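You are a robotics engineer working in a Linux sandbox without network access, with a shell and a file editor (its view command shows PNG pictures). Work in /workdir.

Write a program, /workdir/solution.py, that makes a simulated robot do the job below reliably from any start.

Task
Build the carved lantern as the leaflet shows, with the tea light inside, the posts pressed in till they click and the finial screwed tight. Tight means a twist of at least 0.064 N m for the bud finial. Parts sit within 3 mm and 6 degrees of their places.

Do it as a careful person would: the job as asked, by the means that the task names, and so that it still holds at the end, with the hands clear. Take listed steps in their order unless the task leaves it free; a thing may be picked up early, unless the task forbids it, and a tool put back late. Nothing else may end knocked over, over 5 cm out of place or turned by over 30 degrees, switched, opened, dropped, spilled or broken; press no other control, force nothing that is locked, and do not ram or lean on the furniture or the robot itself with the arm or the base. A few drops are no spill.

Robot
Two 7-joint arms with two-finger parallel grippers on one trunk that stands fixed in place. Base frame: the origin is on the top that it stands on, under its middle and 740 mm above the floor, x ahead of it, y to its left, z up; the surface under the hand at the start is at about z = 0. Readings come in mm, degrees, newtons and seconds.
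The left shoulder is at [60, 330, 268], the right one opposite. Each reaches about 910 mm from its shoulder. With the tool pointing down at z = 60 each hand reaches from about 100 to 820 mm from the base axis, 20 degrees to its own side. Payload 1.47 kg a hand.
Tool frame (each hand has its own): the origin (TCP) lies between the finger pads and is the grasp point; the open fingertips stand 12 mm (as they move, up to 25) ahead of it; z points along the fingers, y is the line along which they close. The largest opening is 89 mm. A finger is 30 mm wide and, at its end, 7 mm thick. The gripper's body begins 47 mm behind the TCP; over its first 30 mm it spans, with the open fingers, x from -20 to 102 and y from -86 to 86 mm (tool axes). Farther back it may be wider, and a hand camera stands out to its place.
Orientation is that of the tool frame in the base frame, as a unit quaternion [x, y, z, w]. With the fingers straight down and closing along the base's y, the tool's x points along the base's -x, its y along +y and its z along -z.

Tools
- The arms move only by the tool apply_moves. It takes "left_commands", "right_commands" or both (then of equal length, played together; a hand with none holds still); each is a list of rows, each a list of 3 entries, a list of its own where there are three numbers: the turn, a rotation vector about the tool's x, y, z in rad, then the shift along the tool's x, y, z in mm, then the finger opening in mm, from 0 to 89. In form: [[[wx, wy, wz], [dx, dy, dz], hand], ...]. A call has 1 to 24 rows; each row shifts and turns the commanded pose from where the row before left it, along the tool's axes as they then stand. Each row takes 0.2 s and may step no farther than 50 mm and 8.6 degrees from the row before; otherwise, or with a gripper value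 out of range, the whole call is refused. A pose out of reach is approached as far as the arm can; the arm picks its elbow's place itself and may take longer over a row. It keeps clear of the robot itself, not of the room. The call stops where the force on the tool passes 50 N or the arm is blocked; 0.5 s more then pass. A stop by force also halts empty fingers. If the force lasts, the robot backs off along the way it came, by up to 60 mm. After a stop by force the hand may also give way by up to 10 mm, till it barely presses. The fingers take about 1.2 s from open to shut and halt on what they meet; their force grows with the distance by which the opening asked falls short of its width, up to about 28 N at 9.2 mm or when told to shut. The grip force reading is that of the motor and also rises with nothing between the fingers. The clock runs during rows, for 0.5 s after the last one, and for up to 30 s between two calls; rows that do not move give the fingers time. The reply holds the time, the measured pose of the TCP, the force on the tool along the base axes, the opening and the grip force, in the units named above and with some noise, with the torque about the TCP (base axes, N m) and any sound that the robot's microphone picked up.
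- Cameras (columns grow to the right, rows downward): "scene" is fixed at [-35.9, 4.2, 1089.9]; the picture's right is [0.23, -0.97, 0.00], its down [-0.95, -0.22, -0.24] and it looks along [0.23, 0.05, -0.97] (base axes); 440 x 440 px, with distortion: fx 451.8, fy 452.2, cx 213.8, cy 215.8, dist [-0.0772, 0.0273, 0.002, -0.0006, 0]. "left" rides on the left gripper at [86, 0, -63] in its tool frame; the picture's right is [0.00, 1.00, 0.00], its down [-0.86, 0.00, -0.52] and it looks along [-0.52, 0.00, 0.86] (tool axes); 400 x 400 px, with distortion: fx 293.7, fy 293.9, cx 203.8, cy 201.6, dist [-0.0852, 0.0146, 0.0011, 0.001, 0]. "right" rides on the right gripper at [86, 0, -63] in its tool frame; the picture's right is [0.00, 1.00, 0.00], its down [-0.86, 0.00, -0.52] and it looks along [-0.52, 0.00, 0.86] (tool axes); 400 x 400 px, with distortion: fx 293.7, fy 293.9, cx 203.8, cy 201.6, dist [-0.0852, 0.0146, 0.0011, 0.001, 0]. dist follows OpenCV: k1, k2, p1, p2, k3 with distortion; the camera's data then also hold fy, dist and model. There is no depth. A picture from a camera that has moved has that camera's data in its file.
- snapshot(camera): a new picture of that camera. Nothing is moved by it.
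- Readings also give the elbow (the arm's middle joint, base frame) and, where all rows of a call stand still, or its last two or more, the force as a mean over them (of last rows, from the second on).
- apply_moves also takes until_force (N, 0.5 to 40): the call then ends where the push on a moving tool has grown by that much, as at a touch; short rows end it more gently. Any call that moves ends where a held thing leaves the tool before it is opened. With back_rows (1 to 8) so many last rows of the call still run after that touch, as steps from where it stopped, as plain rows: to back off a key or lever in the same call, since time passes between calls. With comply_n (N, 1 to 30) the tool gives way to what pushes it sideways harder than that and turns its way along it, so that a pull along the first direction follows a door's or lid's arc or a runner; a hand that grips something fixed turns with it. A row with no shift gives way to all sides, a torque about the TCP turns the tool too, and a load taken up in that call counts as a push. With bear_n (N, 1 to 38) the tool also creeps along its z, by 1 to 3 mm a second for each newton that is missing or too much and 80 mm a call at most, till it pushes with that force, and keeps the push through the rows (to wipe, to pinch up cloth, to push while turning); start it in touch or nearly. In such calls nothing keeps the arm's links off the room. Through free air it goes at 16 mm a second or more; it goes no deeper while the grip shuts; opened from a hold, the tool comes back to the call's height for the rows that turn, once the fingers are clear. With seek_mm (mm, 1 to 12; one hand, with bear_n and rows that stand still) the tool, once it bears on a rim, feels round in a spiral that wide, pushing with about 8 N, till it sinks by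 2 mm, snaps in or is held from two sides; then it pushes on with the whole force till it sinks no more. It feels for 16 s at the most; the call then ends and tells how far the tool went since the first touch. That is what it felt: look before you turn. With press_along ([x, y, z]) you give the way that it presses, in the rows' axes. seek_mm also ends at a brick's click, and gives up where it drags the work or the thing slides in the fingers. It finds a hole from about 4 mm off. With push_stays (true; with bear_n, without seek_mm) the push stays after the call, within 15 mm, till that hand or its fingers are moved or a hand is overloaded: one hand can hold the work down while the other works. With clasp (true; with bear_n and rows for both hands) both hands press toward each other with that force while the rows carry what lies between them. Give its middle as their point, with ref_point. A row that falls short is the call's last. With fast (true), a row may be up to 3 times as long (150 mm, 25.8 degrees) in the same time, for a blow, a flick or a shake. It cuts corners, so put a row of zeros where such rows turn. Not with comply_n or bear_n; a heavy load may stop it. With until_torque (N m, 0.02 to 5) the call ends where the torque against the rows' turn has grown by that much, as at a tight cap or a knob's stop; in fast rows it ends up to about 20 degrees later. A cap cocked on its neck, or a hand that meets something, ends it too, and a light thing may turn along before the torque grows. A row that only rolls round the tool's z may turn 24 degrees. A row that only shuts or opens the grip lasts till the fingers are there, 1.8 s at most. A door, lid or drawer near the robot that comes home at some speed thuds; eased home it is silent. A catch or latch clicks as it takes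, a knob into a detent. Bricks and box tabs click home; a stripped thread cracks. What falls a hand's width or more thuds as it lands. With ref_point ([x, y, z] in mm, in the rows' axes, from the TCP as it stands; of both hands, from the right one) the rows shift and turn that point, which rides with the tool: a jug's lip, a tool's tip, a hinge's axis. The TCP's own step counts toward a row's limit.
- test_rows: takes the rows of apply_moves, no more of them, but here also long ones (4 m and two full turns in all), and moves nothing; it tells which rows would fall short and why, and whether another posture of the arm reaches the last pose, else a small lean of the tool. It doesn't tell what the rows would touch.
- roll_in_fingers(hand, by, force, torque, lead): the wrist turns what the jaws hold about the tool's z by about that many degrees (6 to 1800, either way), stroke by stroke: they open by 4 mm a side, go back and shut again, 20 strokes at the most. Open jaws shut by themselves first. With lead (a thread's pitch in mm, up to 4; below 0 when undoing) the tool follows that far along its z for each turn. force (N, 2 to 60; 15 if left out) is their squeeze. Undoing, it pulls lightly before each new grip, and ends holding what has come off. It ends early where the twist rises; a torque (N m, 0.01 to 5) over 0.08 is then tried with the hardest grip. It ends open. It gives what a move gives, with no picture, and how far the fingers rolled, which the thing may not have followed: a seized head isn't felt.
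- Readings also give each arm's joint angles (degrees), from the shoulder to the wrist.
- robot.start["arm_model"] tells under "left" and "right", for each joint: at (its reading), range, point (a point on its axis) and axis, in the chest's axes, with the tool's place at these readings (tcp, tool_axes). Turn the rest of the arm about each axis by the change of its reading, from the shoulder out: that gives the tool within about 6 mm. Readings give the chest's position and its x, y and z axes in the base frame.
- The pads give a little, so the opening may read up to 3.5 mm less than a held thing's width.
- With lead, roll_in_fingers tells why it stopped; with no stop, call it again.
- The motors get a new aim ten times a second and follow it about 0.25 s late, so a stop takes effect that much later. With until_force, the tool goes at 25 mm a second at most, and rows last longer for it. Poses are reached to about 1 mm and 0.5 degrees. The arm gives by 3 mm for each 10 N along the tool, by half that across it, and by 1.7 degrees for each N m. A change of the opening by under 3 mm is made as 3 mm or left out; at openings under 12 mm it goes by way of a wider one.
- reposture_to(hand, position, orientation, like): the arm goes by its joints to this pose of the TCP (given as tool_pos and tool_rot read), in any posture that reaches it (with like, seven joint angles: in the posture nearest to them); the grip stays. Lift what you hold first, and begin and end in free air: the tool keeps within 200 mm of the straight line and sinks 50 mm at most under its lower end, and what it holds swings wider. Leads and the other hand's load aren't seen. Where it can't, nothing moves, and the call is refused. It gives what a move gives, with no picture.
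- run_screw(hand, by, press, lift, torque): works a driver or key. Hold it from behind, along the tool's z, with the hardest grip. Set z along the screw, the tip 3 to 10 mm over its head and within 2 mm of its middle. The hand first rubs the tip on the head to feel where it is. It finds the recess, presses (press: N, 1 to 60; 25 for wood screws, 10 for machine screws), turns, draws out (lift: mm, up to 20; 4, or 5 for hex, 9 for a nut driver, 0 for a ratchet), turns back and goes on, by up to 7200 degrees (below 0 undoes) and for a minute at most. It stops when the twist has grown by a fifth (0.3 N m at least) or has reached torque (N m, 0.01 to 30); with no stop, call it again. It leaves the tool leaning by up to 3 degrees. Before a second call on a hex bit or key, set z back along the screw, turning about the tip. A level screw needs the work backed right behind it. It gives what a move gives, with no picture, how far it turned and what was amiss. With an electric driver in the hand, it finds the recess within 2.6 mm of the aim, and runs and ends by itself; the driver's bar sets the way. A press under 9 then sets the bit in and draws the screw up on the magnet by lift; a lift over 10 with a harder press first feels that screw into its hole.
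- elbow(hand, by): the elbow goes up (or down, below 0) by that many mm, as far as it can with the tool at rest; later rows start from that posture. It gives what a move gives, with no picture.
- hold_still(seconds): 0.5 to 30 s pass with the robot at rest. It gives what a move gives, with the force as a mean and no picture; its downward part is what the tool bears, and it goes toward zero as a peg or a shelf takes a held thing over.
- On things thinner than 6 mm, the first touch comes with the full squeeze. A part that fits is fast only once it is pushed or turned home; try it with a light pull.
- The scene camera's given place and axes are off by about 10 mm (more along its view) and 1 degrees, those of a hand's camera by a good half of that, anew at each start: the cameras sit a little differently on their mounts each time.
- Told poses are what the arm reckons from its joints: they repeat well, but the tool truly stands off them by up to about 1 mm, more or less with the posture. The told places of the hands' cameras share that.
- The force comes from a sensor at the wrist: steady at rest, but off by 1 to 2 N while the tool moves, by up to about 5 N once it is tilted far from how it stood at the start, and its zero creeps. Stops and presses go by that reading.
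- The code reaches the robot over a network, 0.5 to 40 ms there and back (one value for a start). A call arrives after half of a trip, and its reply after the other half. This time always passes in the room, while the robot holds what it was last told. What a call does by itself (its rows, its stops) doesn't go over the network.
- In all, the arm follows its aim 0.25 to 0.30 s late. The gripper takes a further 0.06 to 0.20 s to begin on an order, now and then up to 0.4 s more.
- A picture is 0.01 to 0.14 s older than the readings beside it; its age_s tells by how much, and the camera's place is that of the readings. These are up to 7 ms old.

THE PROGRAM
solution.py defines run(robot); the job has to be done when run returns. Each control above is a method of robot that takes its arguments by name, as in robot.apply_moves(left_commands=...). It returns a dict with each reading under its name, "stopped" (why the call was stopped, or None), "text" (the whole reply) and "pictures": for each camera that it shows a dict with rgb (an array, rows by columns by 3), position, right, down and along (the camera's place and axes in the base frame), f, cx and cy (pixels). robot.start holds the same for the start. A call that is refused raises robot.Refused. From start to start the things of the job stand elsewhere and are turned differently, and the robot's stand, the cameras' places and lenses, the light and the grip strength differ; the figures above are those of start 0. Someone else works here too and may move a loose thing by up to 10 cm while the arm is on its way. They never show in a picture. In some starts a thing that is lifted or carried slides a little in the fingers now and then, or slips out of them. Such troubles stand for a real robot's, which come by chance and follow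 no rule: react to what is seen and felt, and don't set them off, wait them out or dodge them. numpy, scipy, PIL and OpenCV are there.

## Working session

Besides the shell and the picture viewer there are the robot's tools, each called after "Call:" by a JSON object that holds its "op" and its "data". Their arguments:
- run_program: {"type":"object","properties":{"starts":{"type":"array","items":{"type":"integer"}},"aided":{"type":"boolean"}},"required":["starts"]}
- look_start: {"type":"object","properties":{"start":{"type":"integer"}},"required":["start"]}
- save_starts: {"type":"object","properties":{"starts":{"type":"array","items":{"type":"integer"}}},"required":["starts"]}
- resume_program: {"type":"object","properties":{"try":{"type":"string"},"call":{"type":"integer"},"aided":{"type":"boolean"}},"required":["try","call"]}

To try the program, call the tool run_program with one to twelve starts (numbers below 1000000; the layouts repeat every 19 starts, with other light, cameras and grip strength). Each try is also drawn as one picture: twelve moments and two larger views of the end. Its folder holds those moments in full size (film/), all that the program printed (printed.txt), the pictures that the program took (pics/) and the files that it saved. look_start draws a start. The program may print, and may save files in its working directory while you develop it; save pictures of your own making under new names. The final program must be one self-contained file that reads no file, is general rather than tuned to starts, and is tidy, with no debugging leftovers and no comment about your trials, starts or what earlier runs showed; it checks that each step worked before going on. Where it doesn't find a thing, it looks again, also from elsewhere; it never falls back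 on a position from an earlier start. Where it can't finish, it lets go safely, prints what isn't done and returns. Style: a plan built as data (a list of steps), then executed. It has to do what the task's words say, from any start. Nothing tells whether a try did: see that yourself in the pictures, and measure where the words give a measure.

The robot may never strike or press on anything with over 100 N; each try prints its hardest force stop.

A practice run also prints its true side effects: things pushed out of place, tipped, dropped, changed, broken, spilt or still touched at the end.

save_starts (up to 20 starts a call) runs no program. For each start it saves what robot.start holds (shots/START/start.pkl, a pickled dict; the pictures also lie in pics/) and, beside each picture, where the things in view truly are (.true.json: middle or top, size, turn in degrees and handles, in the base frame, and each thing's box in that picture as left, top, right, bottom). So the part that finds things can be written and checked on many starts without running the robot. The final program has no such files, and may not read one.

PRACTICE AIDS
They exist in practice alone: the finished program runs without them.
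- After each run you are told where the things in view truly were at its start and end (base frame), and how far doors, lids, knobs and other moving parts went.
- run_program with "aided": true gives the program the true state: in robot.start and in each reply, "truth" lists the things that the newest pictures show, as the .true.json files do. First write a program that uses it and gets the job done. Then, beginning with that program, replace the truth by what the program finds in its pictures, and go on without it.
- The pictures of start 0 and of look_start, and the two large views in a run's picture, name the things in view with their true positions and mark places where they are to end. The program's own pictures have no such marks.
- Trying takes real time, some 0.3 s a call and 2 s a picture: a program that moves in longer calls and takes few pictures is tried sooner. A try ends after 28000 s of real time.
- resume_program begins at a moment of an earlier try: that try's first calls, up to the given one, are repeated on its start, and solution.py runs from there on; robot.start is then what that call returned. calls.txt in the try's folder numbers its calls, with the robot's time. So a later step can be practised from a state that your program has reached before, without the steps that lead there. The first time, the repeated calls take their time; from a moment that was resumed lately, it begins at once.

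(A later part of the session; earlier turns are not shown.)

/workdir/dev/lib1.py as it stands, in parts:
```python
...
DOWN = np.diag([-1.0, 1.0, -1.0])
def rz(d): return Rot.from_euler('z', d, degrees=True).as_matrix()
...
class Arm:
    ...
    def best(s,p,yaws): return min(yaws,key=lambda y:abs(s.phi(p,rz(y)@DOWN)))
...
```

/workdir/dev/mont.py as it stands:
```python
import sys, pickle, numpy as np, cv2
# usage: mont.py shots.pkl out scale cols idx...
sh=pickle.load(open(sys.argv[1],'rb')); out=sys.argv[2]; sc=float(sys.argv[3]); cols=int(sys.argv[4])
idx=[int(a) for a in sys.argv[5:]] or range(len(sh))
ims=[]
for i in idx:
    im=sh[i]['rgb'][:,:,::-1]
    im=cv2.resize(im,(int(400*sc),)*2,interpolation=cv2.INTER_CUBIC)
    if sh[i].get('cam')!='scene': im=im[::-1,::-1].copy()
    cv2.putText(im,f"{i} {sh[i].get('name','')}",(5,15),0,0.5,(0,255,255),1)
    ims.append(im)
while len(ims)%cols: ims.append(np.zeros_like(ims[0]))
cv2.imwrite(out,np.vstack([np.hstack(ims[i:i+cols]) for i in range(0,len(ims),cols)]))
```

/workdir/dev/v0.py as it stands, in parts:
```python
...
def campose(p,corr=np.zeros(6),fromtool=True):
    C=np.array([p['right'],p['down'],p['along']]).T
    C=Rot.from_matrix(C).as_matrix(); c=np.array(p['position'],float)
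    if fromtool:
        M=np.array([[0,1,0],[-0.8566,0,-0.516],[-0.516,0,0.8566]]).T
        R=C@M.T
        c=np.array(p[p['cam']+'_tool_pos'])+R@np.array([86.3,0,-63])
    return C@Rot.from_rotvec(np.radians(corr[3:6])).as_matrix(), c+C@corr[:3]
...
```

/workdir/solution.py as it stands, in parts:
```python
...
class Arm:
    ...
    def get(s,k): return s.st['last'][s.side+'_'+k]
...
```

```bash
cd /workdir; cut -c1-215 runs/007_start0/printed.txt | sed 's/"stopped in row.*/STOP/' | head -52;  python3 dev/mont.py runs/007_start0/shots.pkl out/a.png 1.0 4 1 2 4 5 6 7 8 9 10 12 13 15
```

```text
park t3.0 p[ 329.3 -300.6  329.4] y-90.2 sw[-0.    0.16] F[0.5, -0.1, 0.0] T[-0.01, 0.07, 0.01] w88.7 g0.0 J7 -79.0 el523 
grip brass candle cup t10.7 p[329.7 160.8  31.1] y-120.0 sw[0.06 0.1 ] F[-0.1, -0.4, 0.1] T[0.02, -0.05, 0.0] w46.5 g27.7 J7 86.7 el563 
hover t15.1 p[180.5 128.3  63.6] y-120.0 sw[0.06 0.1 ] F[0.1, 0.0, -0.3] T[0.01, 0.03, 0.0] w46.5 g27.2 J7 94.7 el529 
down t16.7 p[181.1 128.   57.1] y-120.0 sw[0.06 0.1 ] F[-0.5, 0.9, 0.6] T[0.03, 0.02, -0.01] w46.5 g27.2 J7 94.5 el534 [STOP
[{'name': 'brass candle cup', 'centre': [181.0, 128.0, 29.0], 'size': [48.0, 48.0, 18.0], 'yaw': 105.0, 'tilt': 0, 'foot_top_z': [20.0, 38.0]}]
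grip battery tea light t25.9 p[364.7  74.7  36. ] y-120.0 sw[0. 0.] F[0.1, -0.2, 0.1] T[0.03, 0.02, 0.01] w37.5 g26.8 J7 108.3 el549 
hover t30.0 p[181.3 127.8  80.4] y-120.0 sw[ 0.1  -0.06] F[0.1, 0.3, -0.1] T[-0.04, 0.02, 0.0] w37.5 g27.2 J7 93.8 el516 
down t32.5 p[181.4 128.   65.9] y-120.0 sw[0. 0.] F[0.0, 0.1, 0.3] T[-0.02, -0.01, 0.02] w37.5 g27.0 J7 93.5 el526 [STOP
[{'name': 'battery tea light', 'centre': [182.0, 128.0, 49.0], 'size': [38.0, 38.0, 37.0], 'yaw': 84.0, 'tilt': 0, 'foot_top_z': [30.0, 67.0]}]
at post t38.0 p[336.9 260.4 111.7] y179.9 sw[-0.11 -0.23] F[-0.1, 0.1, 0.0] T[-0.01, -0.02, 0.0] w40.3 g0.0 J7 15.7 el554 
grip t39.4 p[337.1 260.4 111.8] y179.9 sw[-0.11 -0.11] F[-0.1, 0.2, 0.3] T[-0.02, 0.0, 0.0] w22.0 g28.1 J7 15.7 el554 
lift t40.7 p[337.1 259.4 139.5] y179.9 sw[-0.11 -0.11] F[-0.1, 0.0, -0.7] T[-0.01, -0.01, 0.0] w22.0 g27.9 J7 15.8 el548 
R t48.8 p[209.8 -82.8 358.4] y50.4 sw[  0.09 -44.89] F[0.3, -1.0, 0.0] T[0.13, 0.02, 0.14] w88.7 g0.0 J7 -154.4 el385 
hover t59.1 p[238.3  95.4 137.1] y106.3 sw[-0.16  0.02] F[0.1, -0.1, -0.1] T[0.02, 0.01, 0.0] w22.0 g28.4 J7 -24.9 el551 
down t60.7 p[238.1  95.7 130.6] y106.3 sw[-0.16  0.02] F[0.0, 0.2, -0.1] T[-0.03, 0.0, 0.01] w22.0 g27.9 J7 -24.8 el552 [STOP
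seek t78.8 p[238.5  94.3 114.1] y106.4 sw[-0.09 -0.07] F[-2.9, 1.5, 7.8] T[0.2, 0.2, 0.03] w22.0 g28.1 J7 -24.7 el556 ['the left tool went since the first touch: [-0.2, -0.5, -2.6]']
press t79.6 p[238.5  94.1 114.1] y106.4 sw[-0.16  0.02] F[-3.0, 1.3, 9.4] T[0.17, 0.19, 0.02] w22.0 g27.8 J7 -24.7 el556 
press t80.3 p[239.2  93.5 113.9] y106.3 sw[0.11 0.23] F[-3.0, 1.2, 13.0] T[0.16, 0.22, 0.02] w22.0 g27.8 J7 -25.1 el557 
SHORT [ 1.  -1.4  4.1]
press t81.0 p[239.5  92.9 113.7] y106.3 sw[0.18 0.14] F[-4.0, 1.1, 14.7] T[0.12, 0.29, 0.03] w22.0 g28.0 J7 -25.2 el557 
press t81.8 p[239.8  92.8 113.6] y106.3 sw[0.21 0.3 ] F[-4.6, 0.4, 16.7] T[0.14, 0.33, 0.02] w22.0 g28.1 J7 -25.4 el557 
press t82.5 p[238.9  92.6 111.6] y106.3 sw[-0.11  0.34] F[-5.5, 2.6, 17.4] T[0.07, 0.15, 0.04] w22.0 g28.1 J7 -24.8 el557 ['heard: snap']
press t83.3 p[239.   92.6 111.5] y106.3 sw[-0.11  0.34] F[-6.0, 2.1, 19.8] T[0.06, 0.19, 0.04] w22.0 g28.1 J7 -24.9 el557 
press t84.0 p[239.1  92.3 109.1] y106.3 sw[-0.09  0.5 ] F[-5.7, 0.9, 18.3] T[0.08, 0.2, 0.04] w22.0 g27.4 J7 -24.9 el557 
press t84.8 p[239.2  91.9 107.1] y106.3 sw[-0.09  0.5 ] F[-5.6, 0.7, 17.9] T[0.05, 0.17, 0.05] w22.0 g28.0 J7 -24.9 el558 
open t86.7 p[239.1  92.1 107.1] y106.4 sw[-0.09  0.5 ] F[0.2, -0.3, 0.2] T[0.05, 0.03, 0.0] w36.0 g0.0 J7 -24.8 el558 
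SHORT [-0.4  2.9 -7.9]
[{'name': 'grooved post', 'centre': [181.0, 260.0, 74.0], 'size': [22.0, 22.0, 135.0], 'yaw': -90.0, 'tilt': 0, 'foot_top_z': [6.0, 141.0]}, {'name': 'grooved post', 'centre': [233.0, 260.0, 74.0], 'size': [22.0, 22
at post t91.2 p[284.9 259.6 112.1] y-179.9 sw[-0.23 -0.23] F[-0.1, 0.0, 0.0] T[0.0, -0.01, 0.0] w40.0 g0.0 J7 15.1 el526 
grip t92.5 p[284.8 259.6 112. ] y-179.9 sw[-0.11 -0.23] F[0.1, -0.1, 0.2] T[0.01, 0.04, 0.0] w22.0 g27.5 J7 15.1 el526 
lift t93.8 p[284.8 259.7 139.9] y-179.9 sw[-0.11 -0.23] F[0.2, -0.1, -0.6] T[0.03, 0.03, 0.01] w22.0 g27.9 J7 15.0 el514 
hover t98.9 p[212.7 185.  136.7] y105.8 sw[-0.09 -0.07] F[-0.1, -0.3, -0.7] T[0.05, -0.01, 0.02] w22.0 g27.3 J7 -31.7 el488 
down t100.5 p[213.1 184.7 131.9] y105.8 sw[-0.09 -0.07] F[0.4, -0.3, 0.5] T[0.07, 0.05, 0.0] w22.0 g28.0 J7 -31.7 el491 [STOP
seek t117.6 p[213.8 183.8 129.7] y104.6 sw[0.13 0.39] F[-1.8, -0.6, 9.4] T[0.06, 0.15, 0.01] w22.0 g28.1 J7 -33.2 el491 ['the left tool went since the first touch: [0.0, 0.0, -2.3]']
press t118.3 p[214.2 184.2 129.7] y105.6 sw[0.32 0.53] F[-2.1, -0.5, 11.2] T[0.03, 0.16, 0.01] w22.0 g28.0 J7 -32.7 el491 
press t119.3 p[214.9 182.9 129.1] y105.5 sw[0.2 0.3] F[-3.4, -0.9, 15.0] T[0.03, 0.24, 0.03] w22.0 g28.0 J7 -32.3 el494 
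SHORT [ 1.  -0.9  3.9]
press t120.0 p[214.8 182.9 129.1] y105.6 sw[0.14 0.39] F[-2.9, -0.7, 16.8] T[0.04, 0.23, 0.02] w22.0 g28.0 J7 -32.3 el493 
press t120.8 p[215.  182.7 129. ] y105.6 sw[0.07 0.48] F[-3.2, -1.0, 18.4] T[0.05, 0.24, 0.02] w22.0 g28.4 J7 -32.3 el493 
press t121.5 p[215.5 181.8 128.2] y105.5 sw[0.09 0.64] F[-3.8, -1.0, 21.1] T[-0.02, 0.28, 0.0] w22.0 g27.7 J7 -32.4 el494 
SHORT [ 0.9 -1.1  3.1]
press t122.2 p[215.7 181.8 127.7] y105.5 sw[0.18 0.71] F[-4.4, -1.5, 21.1] T[-0.09, 0.35, 0.0] w22.0 g27.9 J7 -32.6 el495 
press t123.0 p[215.4 181.6 125.5] y105.5 sw[-0.05  0.82] F[-3.2, -2.0, 21.3] T[-0.04, 0.29, -0.01] w22.0 g27.5 J7 -32.4 el495 
press t123.7 p[215.7 181.3 124.3] y105.5 sw[0.18 0.71] F[-3.9, -1.9, 21.3] T[-0.04, 0.36, -0.01] w22.0 g27.7 J7 -32.5 el497 
open t125.7 p[215.  181.8 124.5] y105.5 sw[0.18 0.71] F[0.1, -0.3, 0.3] T[0.05, 0.01, 0.0] w36.0 g0.0 J7 -32.5 el496 
SHORT [ -2.2   3.2 -11.2]
[{'name': 'grooved post', 'centre': [181.0, 260.0, 74.0], 'size': [22.0, 22.0, 135.0], 'yaw': -90.0, 'tilt': 0, 'foot_top_z': [6.0, 141.0]}, {'name': 'grooved post', 'centre': [233.0, 260.0, 74.0], 'size': [22.0, 22
at post t131.3 p[232.6 259.9 111.7] y-180.0 sw[-0.11 -0.11] F[-0.1, -0.2, 0.1] T[0.05, 0.0, 0.0] w40.0 g0.1 J7 15.5 el462 
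grip t132.7 p[232.6 259.9 111.7] y-180.0 sw[-0.11 -0.11] F[0.2, -0.2, 0.3] T[0.03, 0.03, 0.0] w22.0 g27.7 J7 15.5 el462 
lift t134.0 p[233.1 260.  140.5] y-180.0 sw[-0.11 -0.11] F[-0.1, -0.3, -0.2] T[0.05, -0.01, 0.0] w22.0 g27.2 J7 15.5 el450 
hover t139.1 p[124.8 159.2 137.4] y106.3 sw[-0.23  0.11] F[0.0, 0.2, -0.4] T[-0.01, 0.01, 0.0] w22.0 g27.6 J7 -20.6 el430 
down t140.7 p[124.9 158.8 131.8] y106.3 sw[-0.32  0.05] F[0.1, 0.2, 0.7] T[0.03, 0.0, 0.0] w22.0 g27.7 J7 -20.5 el434 [STOP
```

View /workdir/out/a.png

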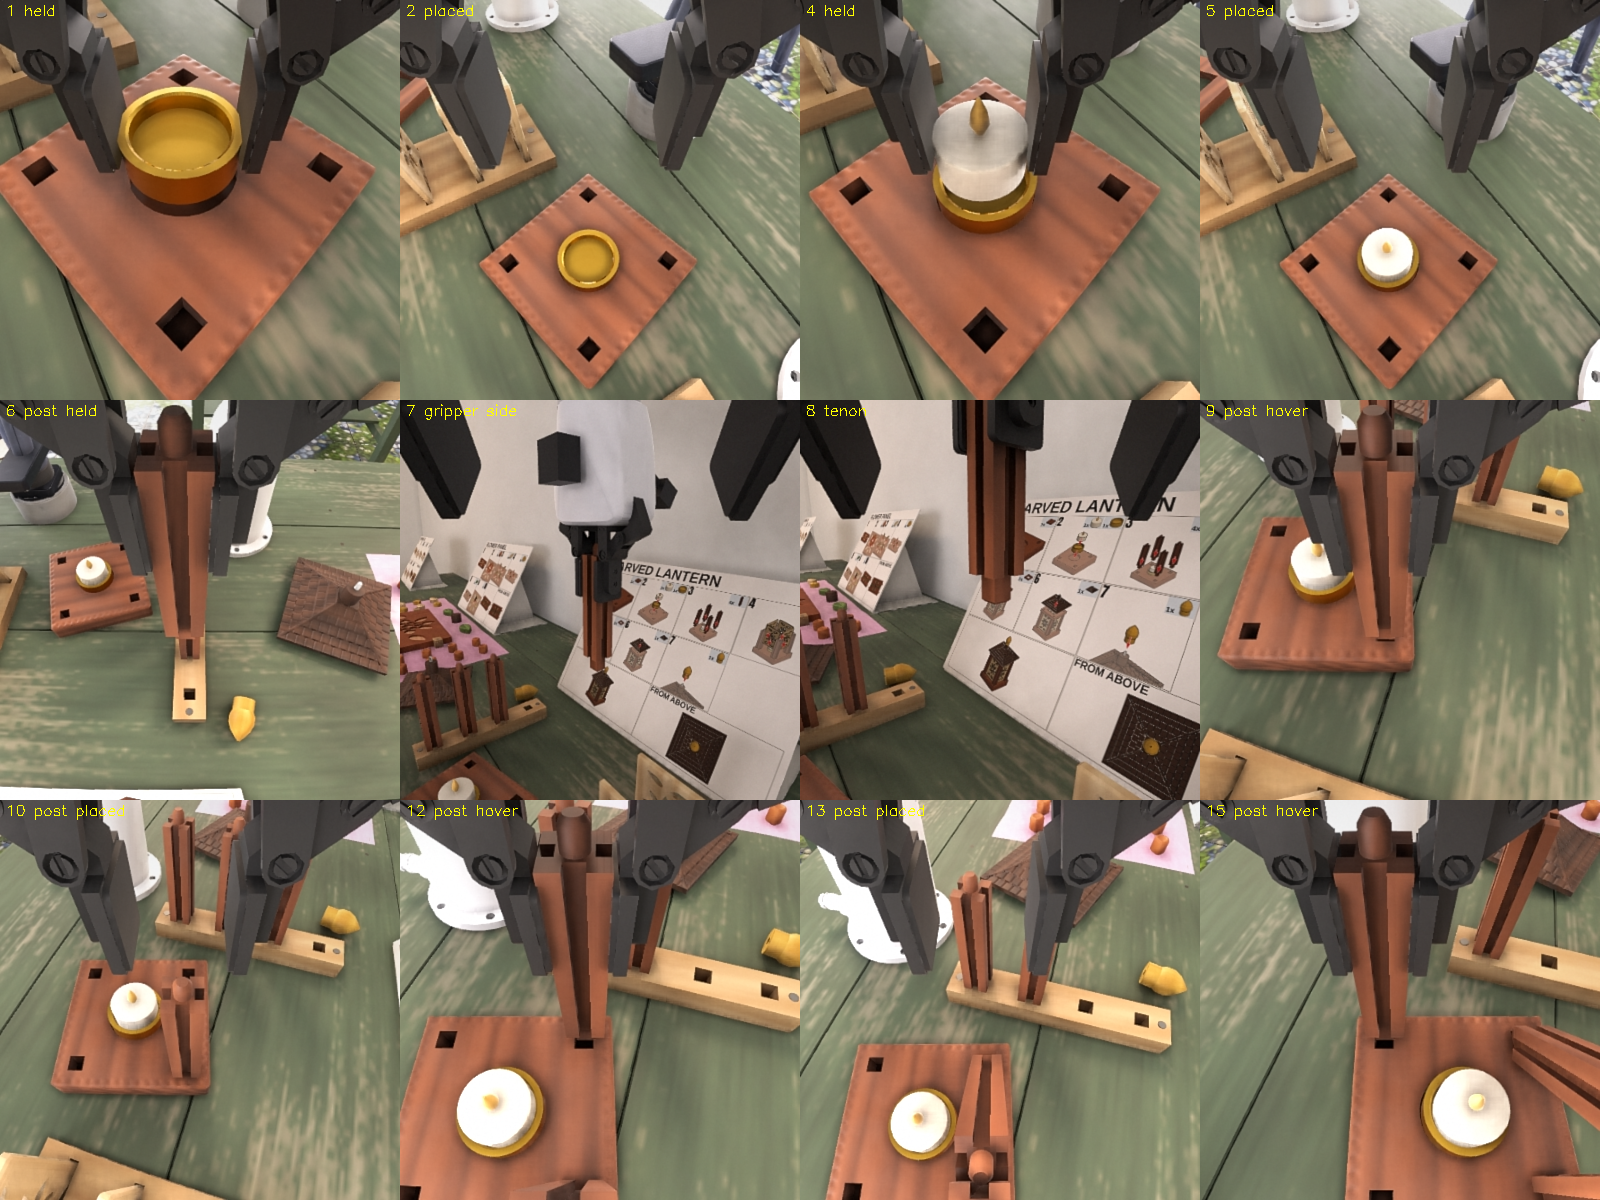

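```bash
cd /workdir
cat > dev/ik.py <<'E'
import pickle, numpy as np, sys
from scipy.spatial.transform import Rotation as Rot
from scipy.optimize import minimize, least_squares
from lib1 import *
d=pickle.load(open('../shots/0/start.pkl','rb'))
def fk(m,q):
    R=np.eye(3); t=np.zeros(3); pts=[]
    for a,p,dq in zip(np.array(m['axis']),np.array(m['point']),np.radians(q-np.array(m['at']))):
        pts.append(R@p+t); Q=Rot.from_rotvec(a*dq).as_matrix(); t=R@(p-Q@p)+t; R=R@Q
    off=np.array([0,0,268.])
    return R@m['tcp']+t+off, R@np.array(m['tool_axes']).T, np.array(pts)+off
if __name__=='__main__':
  m=d['arm_model']['left']; rng=np.random.default_rng(0); lim=np.array(m['range'])
  for r,z in ((139,112),(139,200),(139,290),(162,75),(162,200),(176,27),(176,200),(200,112),(240,112),(240,290)):
    P=np.array([60+r,330,z]); best=[]
    for k in range(12):
        q0=np.array([0,-50,0,160,0,50,0])+rng.normal(size=7)*[60,20,60,10,40,20,40]; q0=np.clip(q0,lim[:,0]+3,lim[:,1]-3)
        def res(q):
            p,R,pts=fk(m,q); return np.r_[p-P,200*Rot.from_matrix(R.T@rz(180)@DOWN).as_rotvec(),0.002*(600-pts[3,2])]
        s=least_squares(res,q0,bounds=(lim[:,0]+2,lim[:,1]-2),max_nfev=60)
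        if np.abs(s.fun[:6]).max()<0.5: best.append((fk(m,s.x)[2][3,2],s.x))
    best.sort(key=lambda b:-b[0]); print(r,z,[(round(b[0]),np.round(b[1])) for b in best[:2]])
E
cd dev; python3 ik.py
```

```text
139 112 []
139 200 [(370, array([ -0., -80.,  -0., 170.,  -0.,  90.,  -0.])), (370, array([ -0., -80.,  -0., 170.,  -0.,  90.,  -0.]))]
139 290 [(407, array([  0., -72.,  -0., 153.,  -0.,  99.,   0.])), (407, array([ -0., -72.,  -0., 153.,  -0.,  99.,  -0.]))]
162 75 []
162 200 [(408, array([ -0., -72.,   0., 169.,   0.,  84.,  -0.])), (408, array([ -0., -72.,   0., 169.,  -0.,  84.,  -0.]))]
176 27 []
176 200 [(429, array([ -0., -68.,  -0., 167.,  -0.,  80.,   0.])), (429, array([ -0., -68.,   0., 167.,   0.,  80.,  -0.]))]
200 112 [(485, array([ -0., -53.,  -0., 177.,  -0.,  56.,   0.])), (485, array([ -0., -53.,  -0., 177.,  -0.,  56.,   0.]))]
240 112 [(529, array([  0., -39.,  -0., 171.,  -0.,  48.,   0.])), (529, array([  0., -39.,  -0., 171.,  -0.,  48.,   0.]))]
240 290 [(501, array([ -0., -49.,  -0., 146.,  -0.,  83.,  -0.])), (501, array([ -0., -49.,   0., 146.,   0.,  83.,  -0.]))]
```

View /workdir/runs/007_start0/film.png

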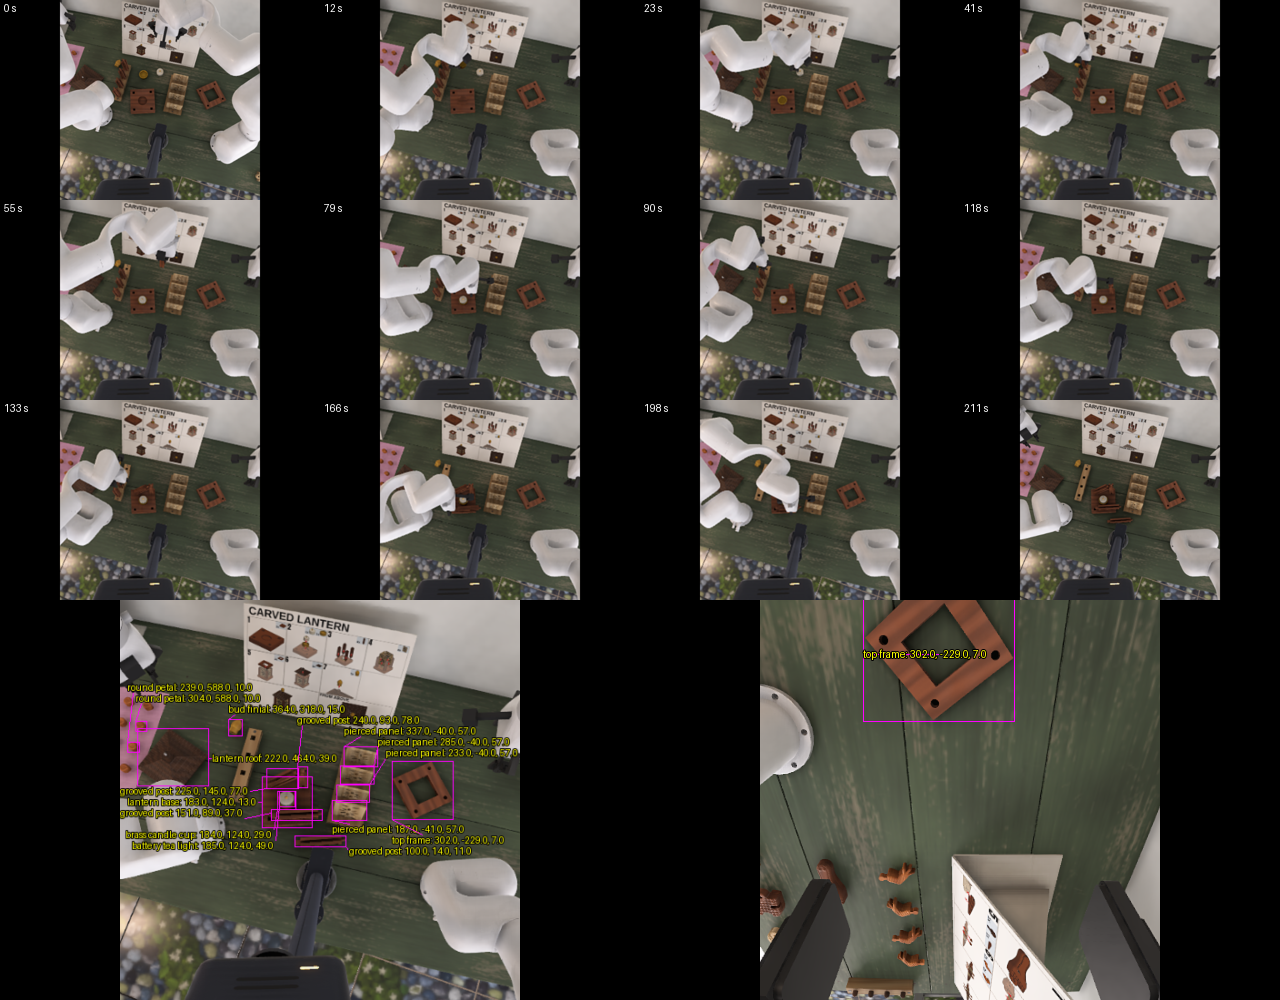

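```bash
cd /workdir
mkdir -p src; cat > src/a_head.py <<'E'
"""Build the carved lantern: cup, tea light, posts, panels, top frame, roof and finial.

Lengths are in mm, angles in degrees, forces in N. A pose is a 4 x 4 matrix.
"""
import itertools
import math
from collections import namedtuple

import cv2
import numpy as np
from scipy.optimize import least_squares
from scipy.spatial import ConvexHull
from scipy.spatial.transform import Rotation


class Failed(Exception):
    """A step did not work."""


# ---------------------------------------------------------------- poses

def pose(position=(0, 0, 0), turn=(0, 0, 0)):
    """The pose with that position and rotation vector."""
    out = np.eye(4)
    out[:3, :3] = Rotation.from_rotvec(np.array(turn, float), degrees=True).as_matrix()
    out[:3, 3] = position
    return out


def at(x=0.0, y=0.0, z=0.0, yaw=0.0):
    return pose((x, y, z), (0, 0, yaw))


def pitched(angle):
    return pose(turn=(0, angle, 0))


def placed(frame, position):
    """The same orientation at another position."""
    out = frame.copy()
    out[:3, 3] = position
    return out


def carry(frame, points):
    return np.asarray(points, float) @ frame[:3, :3].T + frame[:3, 3]


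def coords(frame):
    """Position and rotation vector of a pose, as six numbers."""
    return np.r_[frame[:3, 3], Rotation.from_matrix(frame[:3, :3]).as_rotvec(degrees=True)]


def yaw_of(frame):
    return math.degrees(math.atan2(frame[1, 0], frame[0, 0]))


def lean_of(frame):
    return math.degrees(math.acos(np.clip(frame[2, 2], -1, 1)))


def wrap(angle, period=360.0):
    return (angle + period / 2) % period - period / 2


def unit(vectors):
    return vectors / np.maximum(np.linalg.norm(vectors, axis=-1, keepdims=True), 1e-9)


def steps(limit, step):
    """Evenly spaced values from -limit to limit."""
    count = int(round(limit / step))
    return np.arange(-count, count + 1) * step


inv = np.linalg.inv
norm = np.linalg.norm
DOWN = pitched(180)

E
cat > src/b_shapes.py <<'E'

# ---------------------------------------------------------------- shapes of the parts

# edges: rows of point, tangent, the two faces' normals and a flag for a sharp crease.
# solids: convex bodies, each as rows of plane equations.
Shape = namedtuple("Shape", "edges solids")


def joined(*shapes):
    return Shape(np.vstack([s.edges for s in shapes]), [b for s in shapes for b in s.solids])


def moved(shape, frame):
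    turn = frame[:3, :3].T
    e = shape.edges
    edges = np.c_[carry(frame, e[:, :3]), e[:, 3:6] @ turn, e[:, 6:9] @ turn, e[:, 9:12] @ turn, e[:, 12]]
    back = inv(frame)
    return Shape(edges, [planes @ back for planes in shape.solids])


def fourfold(shape):
    return joined(*[moved(shape, at(yaw=90 * k)) for k in range(4)])


def solid(points):
    """A convex body that hides what is behind it and has no edges of its own."""
    planes = ConvexHull(np.reshape(points, (-1, 3))).equations
    return Shape(np.zeros((0, 13)), [np.unique(planes.round(5), axis=0)])


def block(xs, ys, zs):
    return solid(list(itertools.product(xs, ys, zs)))


def edge_samples(start, end, first, second, spacing):
    count = max(1, int(round(norm(end - start) / spacing)))
    along = (np.arange(count)[:, None] + 0.5) / count
    tail = np.r_[unit(end - start), first, second, first @ second < 0.6]
    return np.c_[start + along * (end - start), np.tile(tail, (count, 1))]


def loft(rings, spacing=4.0, convex=True):
    """The body through anticlockwise rings of corners, listed from the bottom up."""
    rings = np.array(rings, float)
    ahead = np.roll(rings, -1, axis=1)
    faces = unit(np.cross(ahead[1:] - rings[:-1], rings[1:] - ahead[:-1]))
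    cap = np.tile([0.0, 0.0, 1.0], (1, rings.shape[1], 1))
    layers = np.concatenate([-cap, faces, cap])
    edges = []
    for k, i in np.ndindex(rings.shape[:2]):
        edges.append(edge_samples(rings[k, i], ahead[k, i], layers[k, i], layers[k + 1, i], spacing))
        if k + 1 < len(rings):
            edges.append(edge_samples(rings[k, i], rings[k + 1, i], faces[k, i - 1], faces[k, i], spacing))
    return Shape(np.vstack(edges), solid(rings).solids if convex else [])


def oblong(half_x, half_y, z):
    return [(half_x, half_y, z), (-half_x, half_y, z), (-half_x, -half_y, z), (half_x, -half_y, z)]


def circle(radius, z, count=24):
    turns = np.arange(count) * 2 * np.pi / count
    return np.c_[radius * np.cos(turns), radius * np.sin(turns), np.full(count, z)]


def squared(*profile, spacing=4.0):
    return loft([oblong(half, half, z) for half, z in profile], spacing)


def turned(*profile, count=24):
    return loft([circle(radius, z, count) for radius, z in profile], 2.5)


def opening(ring, spacing=2.5):
    """The rim of a hole in a level face."""
    ring = np.array(ring, float)
    up = np.array([0.0, 0.0, 1.0])
    edges = [edge_samples(a, b, up, unit(np.cross(up, b - a)), spacing)
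             for a, b in zip(ring, np.roll(ring, -1, axis=0))]
    return Shape(np.vstack(edges), [])


PITCH = 46.0            # from the lantern's middle to a post's axis, along either side
BASE_TOP = 26.0
TENON = 16.0
SHOULDER = 125.0        # above a post's foot
POST_LENGTH = 135.0
PANEL_HEIGHT = 106.0
FRAME_TOP = 14.0
SPIGOT = 10.0
NECK_FOOT, NECK_TOP, STUD_TOP = 47.0, 65.0, 77.0
RACK_TOP = 22.0
RACK_SLOTS = (-78.0, -26.0, 26.0, 78.0)


def post_shape():
    corner = [(11, 3.5), (11, 11), (3.5, 11), (3.5, 6), (-3.5, 6)]
    outline = np.vstack([carry(at(yaw=90 * k), [(x, y, 0) for x, y in corner]) for k in range(4)])
    body = loft([outline + (0, 0, TENON), outline + (0, 0, SHOULDER)], convex=False)
    level = np.abs(body.edges[:, 5]) < 0.5
    outer = np.abs(body.edges[:, :2]).max(axis=1) > 10
    ends = loft([outline + (0, 0, TENON), outline + (0, 0, SHOULDER)], 1.8, convex=False).edges
    edges = np.vstack([body.edges[outer & ~level], ends[np.abs(ends[:, 5]) < 0.5]])
    return joined(Shape(edges, []), fourfold(block((3.5, 11), (3.5, 11), (TENON, SHOULDER))),
                  block((-6, 6), (-6, 6), (0, SHOULDER)),
                  turned((5, SHOULDER), (5, POST_LENGTH - 4), (3.3, POST_LENGTH), count=16))


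def panel_shape():
    """Its faces look along x."""
    top = PANEL_HEIGHT
    return loft([oblong(3, half, z) for half, z in ((36, 0), (39, 3), (39, top - 3), (36, top))], 2.5)


MORTISES = fourfold(moved(opening(oblong(6.15, 6.15, BASE_TOP), 1.8), at(PITCH, PITCH)))
BASE = joined(squared((65, 0), (65, 23), (62, BASE_TOP), spacing=7), MORTISES)
FRAME = joined(loft([oblong(61, 61, 0), oblong(61, 61, FRAME_TOP)], convex=False),
               opening(oblong(31.5, 31.5, FRAME_TOP)), fourfold(block((31.5, 61), (-61, 61), (0, FRAME_TOP))),
               fourfold(moved(opening(circle(5.3, FRAME_TOP, 16)), at(PITCH, PITCH))))
STUD = turned((3, NECK_TOP), (3, STUD_TOP - 1.5), (2, STUD_TOP), count=16)
ROOF = joined(squared((71, SPIGOT), (71, SPIGOT + 3), (13, NECK_FOOT)),
              turned((12, NECK_FOOT), (12, NECK_TOP)), STUD)
CUP = joined(turned((24, 0), (24, 18), count=36), opening(circle(20, 18, 36)))
LIGHT = joined(turned((19, 0), (19, 20), count=36), turned((2, 20), (3.5, 26), (0.5, 37), count=12))
FINIAL = joined(turned((12, 0), (12, 14)),
                turned((12, 14), (14.5, 19), (14.5, 24), (10.5, 33), (0.5, 45)))
POST = post_shape()
PANEL = panel_shape()
POST_RACK = loft([oblong(104, 18, 0), oblong(104, 18, RACK_TOP)])
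PANEL_RACK = loft([oblong(104, 47, 0), oblong(104, 47, RACK_TOP)])


def fingertip(width):
    """How far the fingertips stand ahead of the tool's origin at that opening."""
    return float(np.interp(width, (0, 22, 38, 50, 70, 89), (24.7, 25.3, 24.4, 22.8, 18.4, 12.3)))


def finger_shape(width):
    tip, half = fingertip(width), width / 2
    finger = joined(block((-16, 16), (half - 0.3, half + 10), (tip - 62, tip + 1)),
                    block((-19, 19), (half + 5, half + 34), (-60, tip - 30)))
    return joined(finger, moved(finger, at(yaw=180)))

E
cat > src/c_view.py <<'E'

# ---------------------------------------------------------------- pictures and model fitting

# The hand camera's nominal pose in the tool frame.
MOUNT = placed(pitched(-31.06) @ at(yaw=90), (86, 0, -63))


class View:
    """A picture of a hand camera, with the pose of the tool that it rode on."""

    def __init__(self, picture, tool_position, width, mount):
        self.rgb = np.asarray(picture["rgb"], np.float32)
        self.focal = np.array([picture["f"], picture["fy"]])
        self.middle = np.array([picture["cx"], picture["cy"]])
        self.dist = np.asarray(picture["dist"], float)
        told = np.eye(4)
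        told[:3, :3] = Rotation.from_matrix(
            np.column_stack([picture["right"], picture["down"], picture["along"]])).as_matrix()
        self.tool = placed(told @ inv(MOUNT), tool_position)
        self.camera = self.tool @ mount
        self.fingers = moved(finger_shape(width), self.tool).solids
        smooth = cv2.GaussianBlur(self.rgb, (0, 0), 1.0)
        scale = 8 * (cv2.GaussianBlur(self.rgb.mean(axis=2), (0, 0), 2.5) + 25)[..., None]
        gx, gy = cv2.Sobel(smooth, -1, 1, 0) / scale, cv2.Sobel(smooth, -1, 0, 1) / scale
        self.tensor = np.stack([(gx * gx).sum(2), 2 * (gx * gy).sum(2), (gy * gy).sum(2)], axis=-1)

    @property
    def eye(self):
        return self.camera[:3, 3]

    def project(self, points):
        local = (points - self.eye) @ self.camera[:3, :3]
        depth = np.maximum(local[..., 2], 1e-3)
        x, y = np.clip(local[..., 0] / depth, -1.5, 1.5), np.clip(local[..., 1] / depth, -1.5, 1.5)
        k1, k2, p1, p2, k3 = self.dist
        r2 = x * x + y * y
        radial = 1 + r2 * (k1 + r2 * (k2 + r2 * k3))
        bent = [x * radial + 2 * p1 * x * y + p2 * (r2 + 2 * x * x),
                y * radial + 2 * p2 * x * y + p1 * (r2 + 2 * y * y)]
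        return np.stack(bent, axis=-1) * self.focal + self.middle

    def on_level(self, pixels, z):
        """Where the rays through these pixels meet the level z."""
        matrix = np.array([[self.focal[0], 0, self.middle[0]], [0, self.focal[1], self.middle[1]], [0, 0, 1]])
        flat = cv2.undistortPoints(np.reshape(pixels, (-1, 1, 2)).astype(float), matrix, self.dist)[:, 0]
        rays = np.c_[flat, np.ones(len(flat))] @ self.camera[:3, :3].T
        return self.eye + rays * ((z - self.eye[2]) / rays[:, 2:])

    def inside(self, pixels, margin=4):
        size = np.array(self.rgb.shape[1::-1])
        return ((pixels > margin) & (pixels < size - 1 - margin)).all(axis=-1)

    def hidden(self, points, solids, grow=0.0):
        """Which of the points lie behind one of the solids, grown by that much."""
        rays = self.eye - points
        out = np.zeros(len(points), bool)
        for planes in solids:
            gap = points @ planes[:, :3].T + planes[:, 3] - grow
            rate = rays @ planes[:, :3].T
            cross = -gap / np.where(np.abs(rate) < 1e-9, 1e-9, rate)
            enter = np.where(rate < 0, cross, 0).max(axis=1).clip(min=0)
            out |= enter < np.where(rate >= 0, cross, 1).min(axis=1).clip(max=1)
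        return out

    def visible(self, shape, frame, others):
        """The edge samples of the shape that show at that pose."""
        world = moved(shape, frame)
        e = world.edges
        rays = unit(self.eye - e[:, :3])
        first, second = (e[:, 6:9] * rays).sum(1), (e[:, 9:12] * rays).sum(1)
        keep = (first * second < 0) | ((e[:, 12] > 0) & (np.minimum(first, second) > 0.12))
        keep &= self.inside(self.project(e[:, :3])) & (np.abs((e[:, 3:6] * rays).sum(1)) < 0.985)
        index = np.flatnonzero(keep)
        points = e[index, :3]
        lost = self.hidden(points, world.solids, -0.2) | self.hidden(points, self.fingers)
        lost |= self.hidden(points + 2 * rays[index], others, 0.6)
        return shape.edges[index[~lost]]

    def traces(self, edges, frames):
        """Pixels and picture normals of edge samples, for one pose or a stack of them."""
        turn = np.swapaxes(frames[..., :3, :3], -1, -2)
        points = edges[:, :3] @ turn + frames[..., None, :3, 3]
        pixels = self.project(points)
        along = unit(self.project(points + edges[:, 3:6] @ turn) - pixels)
        return pixels, np.stack([-along[..., 1], along[..., 0]], axis=-1)

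    def support(self, edges, frames):
        """How well the picture's edges agree with the samples, summed for each pose."""
        pixels, normals = self.traces(edges, frames)
        cells = np.clip(np.rint(pixels).astype(int), 0, np.array(self.rgb.shape[1::-1]) - 1)
        xx, xy, yy = np.moveaxis(self.tensor[cells[..., 1], cells[..., 0]], -1, 0)
        nx, ny = normals[..., 0], normals[..., 1]
        across = np.maximum(xx * nx * nx + xy * nx * ny + yy * ny * ny, 0)
        strength = np.sqrt(across) - np.sqrt(np.maximum(xx + yy - across, 0))
        return (np.tanh(strength.clip(min=0) / 0.1) * self.inside(pixels)).sum(axis=-1)

    def nearest_edges(self, pixels, normals, span):
        """Offset along each normal to the picture's edge, and that edge's contrast."""
        offsets = steps(span + 1.5, 0.5)
        tangents = normals[:, ::-1] * (1, -1)
        profile = 0
        for side in (-0.8, 0.0, 0.8):
            spots = (pixels + side * tangents)[:, None] + offsets[:, None] * normals[:, None]
            profile += cv2.remap(self.rgb, spots.astype(np.float32), None, cv2.INTER_CUBIC,
                                 borderMode=cv2.BORDER_REPLICATE) / 3
        slope = norm(profile[:, 3:] - profile[:, :-3], axis=2)
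        places = (offsets[3:] + offsets[:-3])[1:-1] / 2
        before, here, after = slope[:, :-2], slope[:, 1:-1], slope[:, 2:]
        peaks = here * (here >= before) * (here > after)
        best = (peaks * np.exp(-0.5 * (places / (0.7 * span)) ** 2)).argmax(axis=1)
        pick = np.arange(len(best)), best
        bend = np.minimum(before[pick] - 2 * here[pick] + after[pick], -1e-6)
        shift = places[best] + 0.5 * np.clip(0.5 * (before[pick] - after[pick]) / bend, -0.5, 0.5)
        return shift, peaks[pick] / (profile.mean(axis=(1, 2)) + 25)


# score: the share of the visible edge samples that the pictures confirm; count: how many those are.
Fit = namedtuple("Fit", "pose score count information")


def nudges(grid, pivot):
    """A stack of small motions about the pivot: all combinations of the six coordinates' values."""
    values = np.array(list(itertools.product(*[np.atleast_1d(v) for v in grid])), float)
    out = np.tile(np.eye(4), (len(values), 1, 1))
    out[:, :3, :3] = Rotation.from_rotvec(values[:, 3:], degrees=True).as_matrix()
    out[:, :3, 3] = values[:, :3] + pivot - out[:, :3, :3] @ np.asarray(pivot, float)
    return out


def search(views, shape, frame, grid, others=(), pivot=(0, 0, 0)):
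    """The pose on a grid round this one at which the shape's edges show best."""
    frames = frame @ nudges(grid, pivot)
    total = np.zeros(len(frames))
    for view in views:
        edges = view.visible(shape, frame, others)
        edges = edges[::1 + len(edges) // 220]
        for start in range(0, len(frames), 1000):
            total[start:start + 1000] += view.support(edges, frames[start:start + 1000])
    return frames[total.argmax()] if total.any() else frame


def refine(views, shape, frame, slack, others=(), pivot=(0, 0, 0), prior=None):
    """Fit the shape's edges to the pictures. slack: how far each coordinate may be off the prior."""
    slack = np.array(slack, float)
    free = np.flatnonzero(slack)
    centre = pose(pivot)
    start = (frame if prior is None else prior) @ centre
    state = coords(inv(start) @ frame @ centre)
    state[slack == 0] = 0

    def current(values):
        return start @ pose(values[:3], values[3:]) @ inv(centre)

    good, information = np.zeros(0, bool), np.zeros((len(free), len(free)))
    for span in (4.0, 3.0, 2.0, 1.5):
        gaps, slopes, contrasts = [], [], []
        now = current(state)
        probes = [current(state + 0.01 * np.eye(6)[k]) for k in free]
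        for view in views:
            edges = view.visible(shape, now, others)
            if len(edges):
                pixels, normals = view.traces(edges, now)
                gap, contrast = view.nearest_edges(pixels, normals, span)
                shifts = [view.project(carry(probe, edges[:, :3])) - pixels for probe in probes]
                slopes.append(np.column_stack([(shift * normals).sum(1) / 0.01 for shift in shifts]))
                gaps.append(gap)
                contrasts.append(contrast)
        if not gaps:
            break
        gap, slope, contrast = np.concatenate(gaps), np.vstack(slopes), np.concatenate(contrasts)
        trust = np.clip((contrast - 0.04) / 0.16, 0, 1) / 0.7 ** 2
        change = np.zeros(len(free))
        for width in span * np.array([0.8, 0.5, 0.35, 0.25, 0.25]):
            weight = trust / (1 + ((gap - slope @ change) / width) ** 2) ** 2
            information = slope.T @ (slope * weight[:, None])
            change = np.linalg.solve(information + np.diag(slack[free] ** -2.0),
                                     slope.T @ (weight * gap) - state[free] / slack[free] ** 2)
        state[free] += change
        good = (np.abs(gap - slope @ change) < 0.8) & (contrast > 0.08)
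    return Fit(current(state), good.mean() if len(good) else 0.0, int(good.sum()), information)

E
cat > dev/dv.py <<'E'
import sys, glob, pickle, json, os, time
ROOT='/workdir/'
for f in sorted(glob.glob(ROOT+'src/*.py')): exec(compile(open(f).read(),f,'exec'),globals())
np.set_printoptions(precision=2,suppress=True,linewidth=200)
def mkview(p,mount=MOUNT,w=None):
    c=p['cam']; v=View(p,p[c+'_tool_pos'],p.get(c+'_gripper_width',89) if w is None else w,mount); v.name=p.get('name',''); return v
def draw(v,items,sc=2,crop=None,others=(),gain=1.0,label='',size=None):
    im=np.clip(v.rgb[:,:,::-1]*gain,0,255).astype(np.uint8); x0=y0=0
    tr=[]
    for shape,T in items:
        e=v.visible(shape,T,others)
        if len(e): px,n=v.traces(e,T); g,c=v.nearest_edges(px,n,1.5); tr.append((px,(np.abs(g)<0.8)&(c>0.08)))
    if crop and tr:
        a=np.vstack([t[0] for t in tr]); c=(a.min(0)+a.max(0))/2; h=int(min(200,(a.max(0)-a.min(0)).max()/2+12))
        x0,y0=np.clip((c-h).astype(int),0,400-2*h); im=im[y0:y0+2*h,x0:x0+2*h]; sc=crop/(2*h)
    im=cv2.resize(im,(crop or int(400*sc),)*2,interpolation=cv2.INTER_CUBIC)
    if crop and not tr: sc=crop/400
    for px,ok in tr:
        for q,o in zip((px-(x0,y0)+0.5)*sc-0.5,ok): cv2.circle(im,tuple(int(t) for t in np.rint(q)),1,(0,255,0) if o else (255,80,0),-1)
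    im=im[::-1,::-1].copy(); cv2.putText(im,label or getattr(v,'name',''),(3,14),0,0.45,(0,255,255),1); return im
def sheet(ims,cols,name='a'):
    ims=list(ims)
    while len(ims)%cols: ims.append(np.zeros_like(ims[0]))
    cv2.imwrite(ROOT+f'out/{name}.png',np.vstack([np.hstack(ims[i:i+cols]) for i in range(0,len(ims),cols)]))
E
cat > dev/t1.py <<'E'
from dv import *
sh=pickle.load(open('../runs/004_start0/shots.pkl','rb')); s7=pickle.load(open('../runs/007_start0/shots.pkl','rb'))
CO={'right':np.array([-1.97,-3.4,2.8,0.16,0.53,-0.2]),'left':np.array([-6.5,7.72,-0.8,-0.42,0.11,-0.2])}
M={k:MOUNT@pose(c[:3],c[3:]) for k,c in CO.items()}
V=lambda p: mkview(p,M[p['cam']])
flat=(5,5,0,0,0,5); ims=[]
def go(p,shape,T,slack=flat,grid=None,gain=1,pivot=(0,0,0)):
    v=V(p); t=time.time()
    T=search([v],shape,T,grid or (steps(4,1),steps(4,1),0,0,0,steps(3,1.5)),pivot=pivot); f=refine([v],shape,T,slack,pivot=pivot)
    print(p['name'],coords(f.pose),round(f.score,2),f.count,round(time.time()-t,2)); ims.append(draw(v,[(shape,f.pose)],crop=390,gain=gain)); return f,v
go(sh[5],BASE,at(181,128,0,-74)); go(sh[1],FRAME,at(302,-229,0,38)); go(sh[10],ROOF,at(222,464,0,-112),gain=1.5); go(sh[11],ROOF,at(287,445,0,-112),gain=1.5)
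go(sh[8],CUP,at(329,161)); go(sh[9],LIGHT,at(365,75)); go(sh[17],FINIAL,at(364,318,14.5,167)@pitched(-90)@at(z=-22.5),(0,3,3,10,3,0),(0,steps(3,1),steps(3,1),steps(6,3),0,0),pivot=(0,0,22))
go(sh[16],POST,at(285,260,6),(3,3,3,1,1,1)); go(sh[3],PANEL,at(181,-40,4),(3,3,3,1,1,1)); go(sh[16],POST_RACK,at(259,260))
go(sh[2],PANEL_RACK,at(259,-40))
v=V(s7[6]); f,v=go(s7[6],POST,placed(at(yaw=0),v.tool[:3,3]-(0,0,106)),(3,1,3,.5,3,.5),pivot=(0,0,106)); print(coords(inv(v.tool@DOWN)@f.pose))
sheet(ims,4)
E
cd dev; python3 t1.py
```

```text
base2 [181.18 127.73   0.     0.     0.   -73.86] 0.93 176 0.03
frame2 [ 301.8  -229.36    0.      0.      0.     37.76] 0.96 293 0.02
roof [ 222.08  462.87    0.     -0.     -0.   -111.71] 0.91 182 0.02
roof2 [ 286.63  442.91    0.     -0.     -0.   -112.52] 0.65 164 0.02
cup2 [329.16 159.9    0.     0.     0.    -2.52] 0.8 114 0.02
light2 [366.22  73.85   0.     0.     0.    -3.67] 0.84 81 0.01
finial2 [341.23 321.73  14.07 119.66 -12.65 122.03] 0.54 38 0.01
posts3 [284.22 258.8    5.52  -0.43  -0.08  -1.63] 0.86 180 0.02
panels2 [180.85 -40.03   4.62   0.22  -0.05   2.18] 0.62 113 0.02
posts3 [259.81 258.96   0.     0.     0.     0.01] 0.73 136 0.02
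panels [260.89 -40.14   0.     0.     0.    -0.06] 0.68 104 0.02
post held [334.3  259.2  183.12  -0.36   0.22   0.98] 0.8 125 0.02
[   1.13    0.52 -106.39   -0.13    0.58 -178.9 ]
```

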